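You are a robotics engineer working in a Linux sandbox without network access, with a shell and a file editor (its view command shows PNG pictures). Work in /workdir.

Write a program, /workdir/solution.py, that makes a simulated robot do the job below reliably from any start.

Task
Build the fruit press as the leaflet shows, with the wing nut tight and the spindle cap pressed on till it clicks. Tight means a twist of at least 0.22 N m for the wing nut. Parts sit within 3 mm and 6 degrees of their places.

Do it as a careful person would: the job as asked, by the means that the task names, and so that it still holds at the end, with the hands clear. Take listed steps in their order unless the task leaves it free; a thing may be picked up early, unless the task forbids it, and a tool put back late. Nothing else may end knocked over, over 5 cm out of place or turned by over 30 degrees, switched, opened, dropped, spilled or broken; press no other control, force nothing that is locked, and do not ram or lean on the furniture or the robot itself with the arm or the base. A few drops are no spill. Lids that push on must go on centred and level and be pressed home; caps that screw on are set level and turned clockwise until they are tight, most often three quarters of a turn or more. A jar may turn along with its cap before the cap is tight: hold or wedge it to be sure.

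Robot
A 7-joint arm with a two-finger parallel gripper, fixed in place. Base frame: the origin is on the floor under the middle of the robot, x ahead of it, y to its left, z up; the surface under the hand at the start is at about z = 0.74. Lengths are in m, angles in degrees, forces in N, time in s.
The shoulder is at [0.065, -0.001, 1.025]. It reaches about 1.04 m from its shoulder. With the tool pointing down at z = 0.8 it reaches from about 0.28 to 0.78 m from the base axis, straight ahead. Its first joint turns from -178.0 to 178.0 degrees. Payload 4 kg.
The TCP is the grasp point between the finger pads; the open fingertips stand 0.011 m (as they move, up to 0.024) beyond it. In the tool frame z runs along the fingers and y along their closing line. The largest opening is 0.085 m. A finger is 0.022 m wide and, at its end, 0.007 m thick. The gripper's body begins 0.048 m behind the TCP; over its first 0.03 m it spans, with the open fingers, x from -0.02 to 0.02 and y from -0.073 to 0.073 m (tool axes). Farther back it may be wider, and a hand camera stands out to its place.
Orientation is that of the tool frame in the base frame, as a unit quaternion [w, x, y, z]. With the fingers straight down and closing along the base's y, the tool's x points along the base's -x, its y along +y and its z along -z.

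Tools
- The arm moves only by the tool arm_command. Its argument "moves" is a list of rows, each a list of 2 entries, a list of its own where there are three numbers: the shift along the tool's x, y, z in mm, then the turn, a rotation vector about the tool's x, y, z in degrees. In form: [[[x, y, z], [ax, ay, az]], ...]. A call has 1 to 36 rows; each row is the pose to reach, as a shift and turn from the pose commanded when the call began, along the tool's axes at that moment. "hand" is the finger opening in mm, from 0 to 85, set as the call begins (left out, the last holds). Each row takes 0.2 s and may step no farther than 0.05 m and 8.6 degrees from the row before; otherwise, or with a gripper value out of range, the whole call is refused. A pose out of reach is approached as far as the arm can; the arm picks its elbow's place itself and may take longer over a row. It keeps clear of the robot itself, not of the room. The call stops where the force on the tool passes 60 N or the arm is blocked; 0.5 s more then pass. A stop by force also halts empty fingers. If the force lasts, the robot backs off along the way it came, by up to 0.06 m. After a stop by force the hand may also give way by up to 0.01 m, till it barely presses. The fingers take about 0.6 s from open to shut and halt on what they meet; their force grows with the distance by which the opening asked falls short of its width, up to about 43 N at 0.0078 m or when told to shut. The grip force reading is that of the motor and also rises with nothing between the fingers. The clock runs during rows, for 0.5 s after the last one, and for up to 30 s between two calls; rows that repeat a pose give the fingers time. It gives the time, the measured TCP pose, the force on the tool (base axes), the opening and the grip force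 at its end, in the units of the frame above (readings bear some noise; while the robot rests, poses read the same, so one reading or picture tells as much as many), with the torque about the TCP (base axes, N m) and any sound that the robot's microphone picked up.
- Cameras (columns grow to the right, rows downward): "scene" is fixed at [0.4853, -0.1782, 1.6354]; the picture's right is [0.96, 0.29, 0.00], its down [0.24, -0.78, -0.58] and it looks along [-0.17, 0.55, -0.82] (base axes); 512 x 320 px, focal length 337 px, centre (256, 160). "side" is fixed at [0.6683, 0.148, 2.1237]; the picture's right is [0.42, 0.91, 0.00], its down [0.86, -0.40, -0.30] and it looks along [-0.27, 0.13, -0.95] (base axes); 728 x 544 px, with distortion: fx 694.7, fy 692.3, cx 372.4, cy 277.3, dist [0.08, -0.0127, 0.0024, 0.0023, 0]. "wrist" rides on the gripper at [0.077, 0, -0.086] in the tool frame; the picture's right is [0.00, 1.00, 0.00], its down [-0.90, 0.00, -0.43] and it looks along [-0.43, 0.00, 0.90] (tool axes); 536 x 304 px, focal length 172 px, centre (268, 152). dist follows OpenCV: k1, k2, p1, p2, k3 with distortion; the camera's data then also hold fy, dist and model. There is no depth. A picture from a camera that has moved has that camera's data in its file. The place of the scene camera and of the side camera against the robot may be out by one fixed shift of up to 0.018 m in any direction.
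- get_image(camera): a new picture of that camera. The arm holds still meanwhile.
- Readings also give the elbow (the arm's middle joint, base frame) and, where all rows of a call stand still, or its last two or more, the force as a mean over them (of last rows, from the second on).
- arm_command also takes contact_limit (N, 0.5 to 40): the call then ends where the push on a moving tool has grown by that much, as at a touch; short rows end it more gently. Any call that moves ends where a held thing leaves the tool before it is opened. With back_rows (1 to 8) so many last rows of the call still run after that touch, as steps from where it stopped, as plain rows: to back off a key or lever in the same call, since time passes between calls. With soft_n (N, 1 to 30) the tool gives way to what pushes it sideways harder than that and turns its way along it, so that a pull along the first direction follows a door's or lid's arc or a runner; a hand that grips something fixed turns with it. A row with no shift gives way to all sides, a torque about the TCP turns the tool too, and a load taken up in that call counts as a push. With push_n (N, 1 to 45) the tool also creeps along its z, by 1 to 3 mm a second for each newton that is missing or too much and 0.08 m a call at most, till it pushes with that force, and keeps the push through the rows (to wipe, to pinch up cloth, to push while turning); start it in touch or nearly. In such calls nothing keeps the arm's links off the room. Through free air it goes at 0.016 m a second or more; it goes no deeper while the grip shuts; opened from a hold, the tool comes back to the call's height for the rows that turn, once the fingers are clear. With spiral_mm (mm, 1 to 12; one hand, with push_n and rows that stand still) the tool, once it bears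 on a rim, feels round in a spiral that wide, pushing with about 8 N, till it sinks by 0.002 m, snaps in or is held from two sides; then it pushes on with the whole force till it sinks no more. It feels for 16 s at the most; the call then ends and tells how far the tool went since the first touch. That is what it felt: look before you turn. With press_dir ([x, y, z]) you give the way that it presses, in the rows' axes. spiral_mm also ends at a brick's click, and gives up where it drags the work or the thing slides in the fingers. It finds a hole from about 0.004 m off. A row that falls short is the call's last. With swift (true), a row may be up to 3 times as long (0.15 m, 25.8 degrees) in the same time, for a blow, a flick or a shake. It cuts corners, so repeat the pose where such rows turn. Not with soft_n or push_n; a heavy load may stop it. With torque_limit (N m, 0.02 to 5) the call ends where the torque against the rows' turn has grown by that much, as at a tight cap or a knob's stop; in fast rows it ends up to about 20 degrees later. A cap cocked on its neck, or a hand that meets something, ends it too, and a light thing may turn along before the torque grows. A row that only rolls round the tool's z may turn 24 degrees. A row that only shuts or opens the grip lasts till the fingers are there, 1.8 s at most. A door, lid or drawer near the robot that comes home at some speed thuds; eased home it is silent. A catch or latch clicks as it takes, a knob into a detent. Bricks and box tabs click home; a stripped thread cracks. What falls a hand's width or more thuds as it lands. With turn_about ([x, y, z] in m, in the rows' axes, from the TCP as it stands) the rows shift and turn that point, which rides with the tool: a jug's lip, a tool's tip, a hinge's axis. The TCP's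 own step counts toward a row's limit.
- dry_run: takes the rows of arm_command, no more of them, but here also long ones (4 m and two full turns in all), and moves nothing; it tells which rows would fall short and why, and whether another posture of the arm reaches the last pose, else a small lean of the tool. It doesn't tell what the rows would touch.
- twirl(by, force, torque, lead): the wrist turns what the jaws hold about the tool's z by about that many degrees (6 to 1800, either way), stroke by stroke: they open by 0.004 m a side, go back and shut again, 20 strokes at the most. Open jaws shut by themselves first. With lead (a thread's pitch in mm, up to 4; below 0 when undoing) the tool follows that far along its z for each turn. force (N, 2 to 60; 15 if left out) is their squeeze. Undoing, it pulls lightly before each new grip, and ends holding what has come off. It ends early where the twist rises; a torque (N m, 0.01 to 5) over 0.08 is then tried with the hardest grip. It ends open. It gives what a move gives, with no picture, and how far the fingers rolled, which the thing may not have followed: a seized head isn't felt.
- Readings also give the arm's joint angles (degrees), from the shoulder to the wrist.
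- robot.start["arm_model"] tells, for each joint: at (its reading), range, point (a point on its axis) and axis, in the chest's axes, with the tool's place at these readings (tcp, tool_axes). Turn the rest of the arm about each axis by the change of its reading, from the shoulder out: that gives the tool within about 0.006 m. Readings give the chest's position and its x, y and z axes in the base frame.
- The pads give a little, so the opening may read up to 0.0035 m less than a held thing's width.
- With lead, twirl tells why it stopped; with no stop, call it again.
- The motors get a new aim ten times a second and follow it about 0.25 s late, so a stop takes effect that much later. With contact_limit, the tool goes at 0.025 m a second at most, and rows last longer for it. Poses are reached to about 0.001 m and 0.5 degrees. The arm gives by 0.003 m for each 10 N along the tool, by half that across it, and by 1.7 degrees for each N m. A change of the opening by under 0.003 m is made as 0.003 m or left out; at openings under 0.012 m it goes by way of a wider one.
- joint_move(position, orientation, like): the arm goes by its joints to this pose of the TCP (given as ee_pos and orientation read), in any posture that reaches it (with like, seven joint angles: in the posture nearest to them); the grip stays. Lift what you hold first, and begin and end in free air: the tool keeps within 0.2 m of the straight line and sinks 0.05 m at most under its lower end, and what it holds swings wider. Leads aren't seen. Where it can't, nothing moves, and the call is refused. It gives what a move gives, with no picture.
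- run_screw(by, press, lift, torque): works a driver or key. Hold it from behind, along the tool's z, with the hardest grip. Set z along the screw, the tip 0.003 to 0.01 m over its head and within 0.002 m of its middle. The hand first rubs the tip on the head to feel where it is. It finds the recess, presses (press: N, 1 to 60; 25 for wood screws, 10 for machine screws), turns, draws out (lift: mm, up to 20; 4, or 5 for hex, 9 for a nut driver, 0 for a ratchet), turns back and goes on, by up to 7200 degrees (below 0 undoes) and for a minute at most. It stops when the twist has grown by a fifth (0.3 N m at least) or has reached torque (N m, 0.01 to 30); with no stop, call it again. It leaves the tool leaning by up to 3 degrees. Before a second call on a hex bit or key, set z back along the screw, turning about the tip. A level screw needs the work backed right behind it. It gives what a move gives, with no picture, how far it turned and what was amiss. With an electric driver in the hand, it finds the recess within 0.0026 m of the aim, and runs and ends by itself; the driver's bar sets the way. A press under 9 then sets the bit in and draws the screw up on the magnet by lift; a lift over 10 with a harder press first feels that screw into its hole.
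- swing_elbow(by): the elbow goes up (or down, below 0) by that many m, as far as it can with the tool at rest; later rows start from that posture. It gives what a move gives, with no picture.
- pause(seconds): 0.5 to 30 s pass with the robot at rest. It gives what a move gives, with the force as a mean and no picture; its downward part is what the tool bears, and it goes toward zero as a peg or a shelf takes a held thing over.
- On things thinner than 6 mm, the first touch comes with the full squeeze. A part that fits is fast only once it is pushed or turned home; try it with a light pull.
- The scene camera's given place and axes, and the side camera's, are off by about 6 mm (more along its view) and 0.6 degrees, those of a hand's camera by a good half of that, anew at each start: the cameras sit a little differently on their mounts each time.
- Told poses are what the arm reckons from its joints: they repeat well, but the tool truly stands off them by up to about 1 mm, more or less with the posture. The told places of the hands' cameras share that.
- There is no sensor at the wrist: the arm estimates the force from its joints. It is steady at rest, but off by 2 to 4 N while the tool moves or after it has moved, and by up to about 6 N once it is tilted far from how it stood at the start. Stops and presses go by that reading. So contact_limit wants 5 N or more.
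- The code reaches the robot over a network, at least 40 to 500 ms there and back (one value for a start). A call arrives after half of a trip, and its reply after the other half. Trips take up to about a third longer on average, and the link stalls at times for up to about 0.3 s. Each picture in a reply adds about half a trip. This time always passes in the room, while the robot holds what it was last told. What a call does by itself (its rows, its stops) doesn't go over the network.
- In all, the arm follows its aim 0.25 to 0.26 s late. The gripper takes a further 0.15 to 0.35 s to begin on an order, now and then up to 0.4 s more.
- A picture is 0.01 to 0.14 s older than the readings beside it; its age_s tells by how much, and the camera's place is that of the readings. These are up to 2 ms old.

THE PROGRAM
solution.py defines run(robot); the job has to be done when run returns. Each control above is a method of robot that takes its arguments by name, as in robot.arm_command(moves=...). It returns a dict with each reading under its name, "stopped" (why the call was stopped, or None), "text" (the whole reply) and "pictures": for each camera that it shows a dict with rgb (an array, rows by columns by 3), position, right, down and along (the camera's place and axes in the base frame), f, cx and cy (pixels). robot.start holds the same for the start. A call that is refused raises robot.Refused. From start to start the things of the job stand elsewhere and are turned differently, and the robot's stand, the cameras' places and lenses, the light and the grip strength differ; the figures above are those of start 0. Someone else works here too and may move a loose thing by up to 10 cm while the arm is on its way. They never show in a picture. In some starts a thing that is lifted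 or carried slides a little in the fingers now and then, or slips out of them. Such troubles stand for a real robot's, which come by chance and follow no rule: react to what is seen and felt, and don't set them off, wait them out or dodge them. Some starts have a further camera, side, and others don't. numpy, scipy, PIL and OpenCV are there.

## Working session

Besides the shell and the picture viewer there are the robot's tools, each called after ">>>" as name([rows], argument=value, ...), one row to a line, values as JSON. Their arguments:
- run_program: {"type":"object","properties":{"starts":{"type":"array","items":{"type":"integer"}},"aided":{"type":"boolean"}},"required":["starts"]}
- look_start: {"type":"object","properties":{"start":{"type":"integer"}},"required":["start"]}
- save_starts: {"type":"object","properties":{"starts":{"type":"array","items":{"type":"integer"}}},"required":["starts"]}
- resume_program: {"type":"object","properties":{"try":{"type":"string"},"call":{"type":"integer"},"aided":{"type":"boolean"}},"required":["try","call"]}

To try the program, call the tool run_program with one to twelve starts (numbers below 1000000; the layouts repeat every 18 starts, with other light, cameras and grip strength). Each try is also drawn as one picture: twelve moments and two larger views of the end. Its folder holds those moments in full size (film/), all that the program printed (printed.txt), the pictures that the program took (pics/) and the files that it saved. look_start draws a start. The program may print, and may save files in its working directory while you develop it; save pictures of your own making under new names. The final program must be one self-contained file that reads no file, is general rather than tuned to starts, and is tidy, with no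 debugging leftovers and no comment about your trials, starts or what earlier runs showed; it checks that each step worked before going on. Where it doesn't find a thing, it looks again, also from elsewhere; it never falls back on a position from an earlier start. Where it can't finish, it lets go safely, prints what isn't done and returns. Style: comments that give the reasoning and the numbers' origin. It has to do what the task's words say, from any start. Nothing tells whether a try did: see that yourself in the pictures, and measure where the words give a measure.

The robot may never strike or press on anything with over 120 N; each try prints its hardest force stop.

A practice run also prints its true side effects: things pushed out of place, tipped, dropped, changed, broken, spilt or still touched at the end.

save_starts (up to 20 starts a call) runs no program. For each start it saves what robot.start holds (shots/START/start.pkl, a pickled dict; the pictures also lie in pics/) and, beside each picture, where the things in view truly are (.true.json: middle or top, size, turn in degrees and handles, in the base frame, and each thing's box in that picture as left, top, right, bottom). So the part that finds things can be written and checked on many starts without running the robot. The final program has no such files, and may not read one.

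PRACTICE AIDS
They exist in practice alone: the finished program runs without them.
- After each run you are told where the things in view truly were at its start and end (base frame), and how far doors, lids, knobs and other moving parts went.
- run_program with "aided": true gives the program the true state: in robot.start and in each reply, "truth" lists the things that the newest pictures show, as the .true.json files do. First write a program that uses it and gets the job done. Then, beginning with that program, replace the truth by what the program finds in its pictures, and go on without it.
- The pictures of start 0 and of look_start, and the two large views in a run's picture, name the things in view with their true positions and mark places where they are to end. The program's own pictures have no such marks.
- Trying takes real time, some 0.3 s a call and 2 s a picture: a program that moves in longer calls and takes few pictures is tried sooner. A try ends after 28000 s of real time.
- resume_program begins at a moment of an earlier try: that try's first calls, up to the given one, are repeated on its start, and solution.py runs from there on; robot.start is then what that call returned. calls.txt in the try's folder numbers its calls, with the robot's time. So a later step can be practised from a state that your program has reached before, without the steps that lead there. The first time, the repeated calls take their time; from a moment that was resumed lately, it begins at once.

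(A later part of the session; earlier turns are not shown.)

```bash
cd /workdir; for f in dev/hook.py dev/lib.py dev/e16.py dev/t2.py dev/t22.py dev/ed.py dev/lg.sh dev/t10.py; do echo "=== $f"; cat $f; done; ls runs | tail -30
```

```text
=== dev/hook.py


# ---- practice logging (not part of the final program)
import pickle as _pickle, time as _time, traceback as _tb
np.set_printoptions(suppress=True, linewidth=220, precision=4)
_S = {"n": 0, "t": 0.0, "truth": None, "rec": [], "depth": 0}
def say(*a):
    with open("log.txt", "a") as f: print("%3d %5.1f" % (_S["n"], _S["t"]), *a, file=f)
def _mm(v): return np.round(1000 * np.asarray(v), 1).tolist()
def _d(A, B): return _mm((inv(A) @ B)[:3, 3]), np.round(turn_between(A, B), 1).tolist()
class _Robot:
    def __init__(s, r): s.r, s.start, s.Refused = r, r.start, r.Refused
    def __getattr__(s, name):
        def call(**kw):
            out = getattr(s.r, name)(**kw); _S["n"] += 1; _S["t"] = out.get("t", _S["t"]); _S["reply"] = out
            if name == "get_image": _S["truth"] = out.get("truth")
            return out
        return call
def _true(name, near):
    t = _S["truth"]
    if not t: return None
    t = t["things"] if isinstance(t, dict) else t
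    t = [x for x in t if x["name"].split()[-1] == name]
    if not t: return None
    x = min(t, key=lambda x: norm(np.array(x["centre"]) - near))
    return x["centre"], x["yaw"], x["tilt"], x["foot_top_z"]
def _wrap(cls, name, after):
    if not hasattr(cls, name): return
    old = getattr(cls, name)
    def new(self, *a, **k):
        before = after(self, None, *a, first=True, **k)
        out = old(self, *a, **k)
        after(self, out, *a, first=False, before=before, **k)
        return out
    setattr(cls, name, new)
_read = Arm.read
def _read2(self, reply):
    _read(self, reply); self.reply = reply
Arm.read = _read2
_send = Arm.send
def _send2(self, poses, opening=None, **limits):
    try: return _send(self, poses, opening, **limits)
    finally:
        r = self.reply; extra = [l[:60] for l in r["text"].split("\n") if l.split(":")[0] not in ("t","ee_pos","orientation","ft_force","ft_torque","finger_gap","grasp_force","joint angles","elbow","chest position","chest axes","joints allow a turn about the tool's z of","mean force")]
        st, b, ro = self.posture(self.pose)
        say("   send", len(poses), opening, limits or "", r["ee_pos"], "err", _mm((self.pose - poses[-1])[:3, 3]), round(norm(turn_between(self.pose, poses[-1])), 1), "F", r["ft_force"], "Tz", r["ft_torque"][2], "gap", r["finger_gap"],
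            "d%.3f j6 %.0f/%.0f j7 %.0f/%.0f j3 %.0f" % (st, b, r["joint angles"][5], ro, self.roll, r["joint angles"][2]), extra or "")
Arm.send = _send2
_look = Arm.look
def _look2(self):
    v = _look(self); v.n = _S["n"]; b = _S.get("bench")
    _S["rec"].append(dict(n=v.n, tool=v.tool, gap=v.gap, mount=self.mount, truth=_S["truth"],
        things=[(t.name, t.pose, b.things.index(t.on) if t.on in b.things else None, t is b.held) for t in b.things]))
    _pickle.dump(_S["rec"], open("rec.pkl", "wb"))
    return v
Arm.look = _look2
_fit = fit
def fit(views, shape, T, *a, **k):
    P, share = _fit(views, shape, T, *a, **k); _S["share"] = round(float(share), 2); return P, share
_settle = settle
def settle(*a, **k):
    P, score = _settle(*a, **k); _S["share"] = (_S["share"], round(float(score), 2)); return P, score
def _centre(thing, T): return carry(T, (0, 0, max(s.high[2] for s in thing.shape) / 2))
def _follow(self, out, thing, view, *a, first, before=None, **k):
    if first: return thing.pose
    say(" follow", thing.name, out, "share", _S["share"], _d(before, thing.pose), np.round(_centre(thing, thing.pose), 4), _true(thing.name, _centre(thing, thing.pose)) or "")
_wrap(Bench, "follow", _follow)
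def _held(self, out, view, *a, first, before=None, **k):
    p = self.bench.held
    if first: return p.local
    c = _centre(p, view.tool @ p.local)
    say(" held", p.name, round(out, 2), _d(before, p.local), np.round(c, 4), round(tilt_of(view.tool @ p.local), 1), _true(p.name, c) or "")
_wrap(Builder, "follow_held", _held)
def _choose(self, out, part, *a, first, before=None, **k):
    if not first: say("PLAN", part.name, "cost %.1f pitch %.0f" % (out[0], -np.degrees(np.arcsin(out[1].tool[2, 0]))), np.round(part.pose[:3, 3], 3))
_wrap(Planner, "choose", _choose)
def _again(self, out, thing, *a, first, before=None, **k):
    say("FIND", thing.name, "..." if first else np.round(thing.pose[:3, 3], 4), "" if first else round(tilt_of(thing.pose)))
_wrap(Bench, "find_again", _again)
def _seated(self, out, part, *a, first, before=None, **k):
    if not first: say("SEATED", part.name, out, _S["share"], np.round(_centre(part, part.pose), 4), _true(part.name, _centre(part, part.pose)) or "")
_wrap(Builder, "is_seated", _seated)
def _survey(self, out, first, before=None):
    if first: _S["bench"] = self
    else: say("SURVEY", np.round(self.arm.mount * [1e3, 1e3, 1e3, 1, 1, 1], 2), [(t.name, np.round(t.pose[:2, 3], 3).tolist()) for t in self.things if t.name != "stave"])
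_wrap(Bench, "survey", _survey)
_run = run
def run(robot):
    try: _run(_Robot(robot))
    except Exception: say(_tb.format_exc()); print(_tb.format_exc()[-600:])
    say("END")
=== dev/lib.py
import sys,glob,json,time,pickle,os
import numpy as np, cv2
for f in sorted(glob.glob('/workdir/src/p[0-9]*.py')): exec(compile(open(f).read(),f,'exec'),globals())
np.set_printoptions(suppress=True,linewidth=200,precision=4)
CAM_IN_TOOL=None
def loadview(f,mount=np.zeros(6),gap=0.085):
    p=json.load(open(f[:-4]+'.json')); p['rgb']=cv2.imread(f)[...,::-1].copy()
    C=shift(*p['position']); C[:3,:3]=Rotation.from_matrix(np.array([p['right'],p['down'],p['along']]).T).as_matrix()
    M=shift(0.077,0,-0.086); a=np.radians(25.6); M[:3,:3]=np.array([[0,1,0],[-np.cos(a),0,-np.sin(a)],[-np.sin(a),0,np.cos(a)]]).T
    v=View(p,C@inv(M),gap,mount); v.name=f; return v
def truth(k):
    out={}
    for cam in('side','scene','wrist'):
        for t in json.load(open('/workdir/shots/%d/pics/000_%s.true.json'%(k%18,cam)))['things']:
            n={'press stand':'stand','drain disc':'disc','pressing plate':'plate','basket hoop':'hoop','pressing block':'block','thrust collar':'collar','oak stave':'stave'}[t['name']]
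            T=shift(t['centre'][0],t['centre'][1],t['foot_top_z'][0])@spin(Z,t['yaw']+(90 if n=='stave' else 0))
            if n=='stand': T=T@shift(0,0.013,0)
            if not any(apart(T,o)<0.005 for o in out.setdefault(n,[])): out[n].append(T)
    return out
def draw(v,P,k=4,pad=12,col=(0,255,0),gamma=0.8,P2=None):
    uv=v.project(P); x0,y0=np.maximum(uv.min(0)-pad,0).astype(int); x1,y1=(uv.max(0)+pad).astype(int)
    im=cv2.resize((255*(v.rgb[y0:y1,x0:x1,::-1]/255.)**gamma).astype(np.uint8),None,fx=k,fy=k,interpolation=cv2.INTER_CUBIC)
    for u,w in (uv-[x0,y0]+.5)*k-.5: cv2.circle(im,(int(round(u)),int(round(w))),1,col,-1)
    if P2 is not None:
        for u,w in (v.project(P2)-[x0,y0]+.5)*k-.5: cv2.circle(im,(int(round(u)),int(round(w))),1,(255,0,0),-1)
    return im
def drawfit(v,shape,T,around=(),size=400,text=''):
    P=v.edges(placed(shape,T),list(around))[0]
    if len(P)<2: return np.zeros((size,size,3),np.uint8)
    uv=v.project(P); k=size/((uv.max(0)-uv.min(0)).max()+24)
    im=draw(v,P,k); cv2.putText(im,text,(2,14),0,0.5,(255,255,0),1); return im
def sheet(ims,cols,size=400,name='a'):
    out=[]
    for im in ims:
        s=size/max(im.shape[:2])
        if abs(s-1)>0.02: im=cv2.resize(im,None,fx=s,fy=s,interpolation=cv2.INTER_AREA if s<1 else cv2.INTER_CUBIC)
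        o=np.zeros((size,size,3),np.uint8); im=im[:size,:size]; o[:im.shape[0],:im.shape[1]]=im; out.append(o)
    while len(out)%cols: out.append(np.zeros_like(out[0]))
    cv2.imwrite('/workdir/v/%s.png'%name,np.vstack([np.hstack(out[i:i+cols]) for i in range(0,len(out),cols)]))
def wrist(run): return sorted(glob.glob('/workdir/runs/%s/pics/*_wrist.png'%run))
def recs(run): return {r['n']:r for r in pickle.load(open('/workdir/runs/%s/rec.pkl'%run,'rb'))}
def replay(run,n,R=None):
    R=R or recs(run); r=R[n]; f=wrist(run)[-len(R):][list(R).index(n)]
    p=json.load(open(f[:-4]+'.json')); p['rgb']=cv2.imread(f)[...,::-1].copy()
    later=[x['mount'] for x in R.values() if x['mount'].any()]
    v=View(p,r['tool'],r['gap'],later[0] if later else r['mount']); v.name=f; v.truth=r['truth']
    class A: pass
    b=Bench(A()); b.things=[Thing(t[0],t[1]) for t in r['things']]
    for t,x in zip(b.things,r['things']):
        if x[2] is not None: t.put(x[1],b.things[x[2]])
        if x[3]: b.held=t
        if t.name=='stand': b.stand=t
    return v,b
def overlay(v,b,k=2,box=None,gamma=0.8):
    S=b.solids()+(placed(b.held.shape,v.tool@b.held.local) if b.held else [])
    im=cv2.resize((255*(v.rgb[...,::-1]/255.)**gamma).astype(np.uint8),None,fx=k,fy=k,interpolation=cv2.INTER_CUBIC)
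    for t in b.things:
        sh=placed(t.shape,v.tool@t.local if t is b.held else t.pose)
        P=v.edges(sh,S)[0]
        for u,w in (v.project(P)+.5)*k-.5: cv2.circle(im,(int(round(u)),int(round(w))),1 if k>2 else 0,(255,255,0) if t is b.held else (0,255,0),-1)
    if box: im=im[box[1]*k:box[3]*k,box[0]*k:box[2]*k]
    return im
def save(ims,cols,name='a'):
    ims=list(ims)
    while len(ims)%cols: ims.append(np.zeros_like(ims[0]))
    cv2.imwrite('/workdir/v/%s.png'%name,np.vstack([np.hstack(ims[i:i+cols]) for i in range(0,len(ims),cols)]))
=== dev/e16.py


# ---- practice: drop parts on the way and take pictures of where they land
import random as _random
def _all_truth():
    t = _S["truth"] or []
    return t["things"] if isinstance(t, dict) else t
def _build(self):
    bench, arm = self.bench, self.arm
    bench.survey()
    rnd = _random.Random(int(bench.stand.pose[0, 3] * 1e4))
    late = rnd.random() < 0.5
    order = []
    for name in PARTS:
        order += list(zip(self.planner.share_out(bench.named(name), SLOTS), SLOTS)) if name == "stave" else [(bench.named(name)[0], shift(z=PARTS[name][3]))]
    drops = []
    for part, seat in order:
        p = {"stave": 0.35, "disc": 0.6 * (not late), "hoop": 1 * (not late), "plate": 1 * (not late), "block": 1 * (not late)}.get(part.name, 1)
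        try:
            if rnd.random() >= p:
                hold, turned = self.take(part, seat); self.lower(part, turned); self.let_go(part, hold, turned); continue
            hold, turned = self.take(part, seat)
            old = arm.send
            def send(rows, opening=None, **k):
                del arm.send
                n = rnd.randrange(1, len(rows))
                old(rows[:n]); old((rows + rows[-1:] * 3)[n:n + 3], hold.width + 0.03); raise Slipped
            arm.send = send
            self.lower(part, turned)
        except Slipped:
            hint = arm.pose @ part.local
            bench.held = None; bench.things.remove(part); arm.rest(); self.ascend(0.03)
            before = [(t.name, t.pose) for t in bench.things]
            point = np.r_[carry(hint, (0, 0, 0))[:2], BENCH]
            wide = bench.look_round(point, 0.24, 0.06, 0.975)
            seen = [x for r in _S["rec"][-4:] for x in ((r["truth"] or []) if not isinstance(r["truth"], dict) else r["truth"]["things"]) if x["name"].split()[-1] == part.name]
            seen = [x for x in seen if all(norm(np.array(x["centre"]) - _centre(t, t.pose)) > 0.008 for t in bench.things if t.name == part.name)
                    and all(norm(np.array(x["centre"]) - d["truth"]["centre"]) > 0.008 for d in drops if d["truth"] and d["name"] == part.name)]
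            tr = min(seen, key=lambda x: norm(np.array(x["centre"]) - point)) if seen else None
            c = np.array(tr["centre"]) if tr else point + 0.01 * Z
            close = bench.look_round(c, 0.11, 0.03, (tr["foot_top_z"][1] + 0.03) if tr else 0.86)
            drops.append(dict(name=part.name, hint=hint, wide=[v.n for v in wide], close=[v.n for v in close], truth=tr))
            say("DROP", part.name, np.round(hint[:3, 3], 3), tr and (tr["centre"], tr["tilt"], tr["foot_top_z"]))
            _pickle.dump(drops, open("drops.pkl", "wb"))
        except Stuck as e:
            say("STUCK", e)
            if bench.held:
                arm.set_fingers(0.05); bench.held = None; bench.things.remove(part); self.ascend(0.1)
Builder.build = _build
=== dev/t2.py
from lib import *
class FakeArm: pass
cal=pickle.load(open('cal.pkl','rb'))
ims=[]
_settle=settle
def settle(*a,**k):
    r=_settle(*a,**k); sc.append(round(float(r[1]),2)); return r
import lib; lib.settle=settle
for k in map(int,sys.argv[1:]):
    vs=[loadview(f) for f in wrist('015_start%d'%k)[1:10]]; tr=truth(k)
    b=Bench(None); b.arm=FakeArm(); it=iter([vs[:5],vs[5:]]); b.sweep=lambda r=0.6:next(it); b.look_round_stand=lambda r:next(it)
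    sc=[]; t=time.time()
    _add=b.add
    def add(*a,**kw):
        sc.clear(); t=time.time(); x=_add(*a,**kw); n=x.name
        print('  ',n.ljust(8),round(time.time()-t,1),sc,np.round(x.pose[:2,3],3),round(bearing(x.pose[:,0])),(np.round(1e3*(x.pose[:2,3]-tr[n][0][:2,3]),1).tolist(),round(bearing(tr[n][0][:,0]))) if n in tr else ''); return x
    b.add=add
    b.survey(); print(k,time.time()-t,'stave err',max(min(apart(s.pose,T) for s in b.named('stave')) for T in tr['stave']))
    for x in b.things:
        if x.name in('leaflet','rack'): v=min(vs,key=lambda v:norm(v.project(x.pose[:3,3])-[268,90])); ims.append(drawfit(v,x.shape,x.pose,size=300,text=x.name))
sheet(ims,6,300)
=== dev/t22.py
from lib import *
SEAT={'disc':0.042,'hoop':0.124,'plate':0.066,'block':0.151,'collar':0.171,'nut':0.191,'cap':0.2065}
def cen(name,T): return carry(T,middle_of(name))
def cands(b,vs,name,known,p,reach,cell):
    shape=SHAPES[name]; col=[s.colour for s in shape if s.colour][0]
    E=Evidence(vs,col,known,(p[0]-reach,p[1]-reach,BENCH-.006),(p[0]+reach,p[1]+reach,.98),cell)
    C=[('F',T,(0.003,)*3+(8,8,8),shift(*cen(name,T))) for T in E.poses(shape,12)]
    for L in LIES[name]:
        for T in E.poses(shape,3,L):
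            T=align(vs,shape,T,nearby(T,0.005,8,pivot=cen(name,T)),known); C.append(('L',T,(0.003,0.003,0,0,0,8),shift(*cen(name,T))))
    if name=='stave':
        S=[r.pose@q for r in b.named('rack') for q in POCKETS]+[b.stand.pose@q for q in SLOTS]
        for T in S:
            if clearance(carry(T,[[0,0,0.03]]),known)>0 and norm((T[:3,3]-p)[:2])<reach:
                piv=T@shift(z=0.007)
                T=align(vs,shape,T,np.array([piv@spin(a)@inv(piv)@T for a in grid(ticks(-6,6,1.5),ticks(-9,9,1.5),[0])]),known)
                C.append(('S',T,(0.0007,0.0007,0,3,3,1),piv))
    else:
        T=b.stand.pose@shift(z=SEAT[name]); T=align(vs,shape,T,np.array([T@spin(Z,a) for a in range(0,180,3)]),known) 
        C.append(('S',T,(0.001,0.001,0.001,1,1,5),T))
    out=[]; rng=np.random.default_rng(0); sp=rng.uniform(skin_of(name).min(0),skin_of(name).max(0),(5000,3)); ins=sp[np.min([s.distance(sp) for s in shape if s.colour],0)<-0.001][:200]
    for kind,T,spread,piv in C:
        T,share=fit(vs,shape,T,spread,known,pivot=piv,spans=(3,3,2,1.5))
        P=carry(T,skin_of(name,0.004)); room=min([P[:,2].min()-BENCH]+[s.distance(P).min() for s in known if (s.low<P.max(0)+.02).all() and (s.high>P.min(0)-.02).all()])
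        out.append((kind,T,share,likeness(vs,shape,T,known),E.at(E.colour,T[None],ins).mean(),room))
    return out
def total(c): return np.sqrt(c[2]*max(c[3],0))*ramp(c[4],-0.2,0.4)-(0.3*ramp(abs(c[5]),0.002,0.008) if c[0]!='S' else 0)+0.03*(c[0]!='F')
ims=[]
for k in map(int,sys.argv[3:]):
    run='021_start%d'%k; R=recs(run); extra=[]; mids=[]
    for i,d in enumerate(pickle.load(open('/workdir/runs/%s/drops.pkl'%run,'rb'))):
        t0=time.time(); name=d['name']; shape=SHAPES[name]
        vs=[replay(run,n,R) for n in d[sys.argv[1]]]; b=vs[0][1]; vs=[v[0] for v in vs]
        known=b.solids()+extra; p=d['hint'][:3,3]
        tr=[x for v in vs for x in (v.truth['things'] if isinstance(v.truth,dict) else v.truth or []) if x['name'].split()[-1]==name]
        if sys.argv[1]=='wide': J=cands(b,vs,name,known,p,0.24,0.004)
        else:
            if not d['truth']: continue
            J=cands(b,vs,name,known,np.array(d['truth']['centre']),0.09,0.002)
        J.sort(key=lambda c:-total(c)); T=J[0][1]; c=cen(name,T)
        other=[x for x in J if norm(cen(name,x[1])-c)>0.02][:1]
        x=min(tr,key=lambda x:norm(c-x['centre'])) if tr else None
        f=lambda c:'%s %.2f (%.2f %.2f %.2f %4.1f)'%(c[0],total(c),*c[2:5],c[5]*1e3)
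        print(k,i,name.ljust(6),'%.0fs'%(time.time()-t0),f(J[0]),'| next',*[f(o) for o in other],np.round(c,3),round(tilt_of(T)),(np.round(1e3*(c-x['centre'])).astype(int).tolist(),x['tilt']) if x else '')
        if total(J[0])>0.45: extra+=[s for s in placed(shape,T) if not s.hollow]
        v=max(vs,key=lambda v:len(v.edges(placed(shape,T),known)[0])); ims.append(drawfit(v,shape,T,known,size=210,text='%d.%d %s'%(k,i,name)))
sheet(ims,8,210,sys.argv[2])
=== dev/ed.py
def sub(f,a,b):
    f='/workdir/'+f; s=open(f).read(); assert s.count(a)==1,(f,a,s.count(a)); open(f,'w').write(s.replace(a,b))
def cut(f,a,b,new):
    f='/workdir/'+f; s=open(f).read(); i=s.index(a); j=s.index(b,i) if b else len(s); open(f,'w').write(s[:i]+new+s[j:])
=== dev/lg.sh
#!/bin/bash
# lg.sh run [pattern]: compact log
grep -v "   send" /workdir/runs/$1/log.txt | grep -E "${2:-.}" | cut -c1-${3:-190}
=== dev/t10.py
from lib import *
class R: pass
def world(k):
    r=R(); r.start=pickle.load(open('/workdir/shots/%d/start.pkl'%k,'rb')); a=Arm(r); b=Bench(a); tr=truth(k)
    b.stand=Thing('stand',tr['stand'][0]); b.things=[b.stand]
    S=b.stand.pose[:3,3]; b.things.append(Thing('leaflet',shift(*(S+0.245*toward(47)))@spin(Z,47)))
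    for n in('disc','hoop','plate','block','collar'):
        if n in tr: b.things.append(Thing(n,tr[n][0]))
    groups=[]
    for s in tr['stave']:
        for g in groups:
            if abs((inv(g[0])@s)[1,3])<0.01: g.append(s); break
        else: groups.append([s])
    for g in groups:
        xs=sorted((inv(g[0])@s)[0,3] for s in g)
        rk=Thing('rack',g[0]@shift((xs[0]+xs[-1])/2 if xs[-1]-xs[0]>0.21 else xs[-1]-0.11,0,-0.006)); b.things.append(rk)
        for p in POCKETS: s=Thing('stave',shift()); s.put(rk.pose@p,rk); b.things.append(s)
    return b
def desc(b,part,pl):
    c,h,G,P=pl; A=part.pose@G; B=b.stand.pose@P@h.tool
    return '%s %.1f p%.0f j%.0f/%.0f'%(part.name[:3],c,np.degrees(np.arcsin(h.tool[2,0]))*-1,b.arm.posture(A)[2],b.arm.posture(B)[2])
if __name__=='__main__':
  for k in map(int,sys.argv[1:]):
    b=world(k); pl=Planner(b); out=[]; t=time.time()
    def do(part,seat):
        p=pl.choose(part,seat); out.append(desc(b,part,p)); part.put(b.stand.pose@p[3],b.stand)
    do(b.named('disc')[0],shift(z=0.042))
    for s,seat in zip(pl.share_out(b.named('stave'),SLOTS),SLOTS): do(s,seat)
    for n in('hoop','plate','block','collar','nut','cap'):
        if not b.named(n): b.things.append(Thing(n,shift(0.3,0.25,0.74)))
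        do(b.named(n)[0],shift(z=PARTS[n][3]))
    print(k,round(time.time()-t),'s',' | '.join(out))
014_start0
015_start1
015_start11
015_start2
015_start4
015_start5
015_start7
016_start0
016_start5
017_start0
018_start0
018_start2
018_start5
018_start7
019_start0
019_start2
019_start5
019_start7
020_start0
020_start18
020_start2
020_start20
021_start1
021_start10
021_start12
021_start3
021_start4
021_start6
021_start8
021_start9
```

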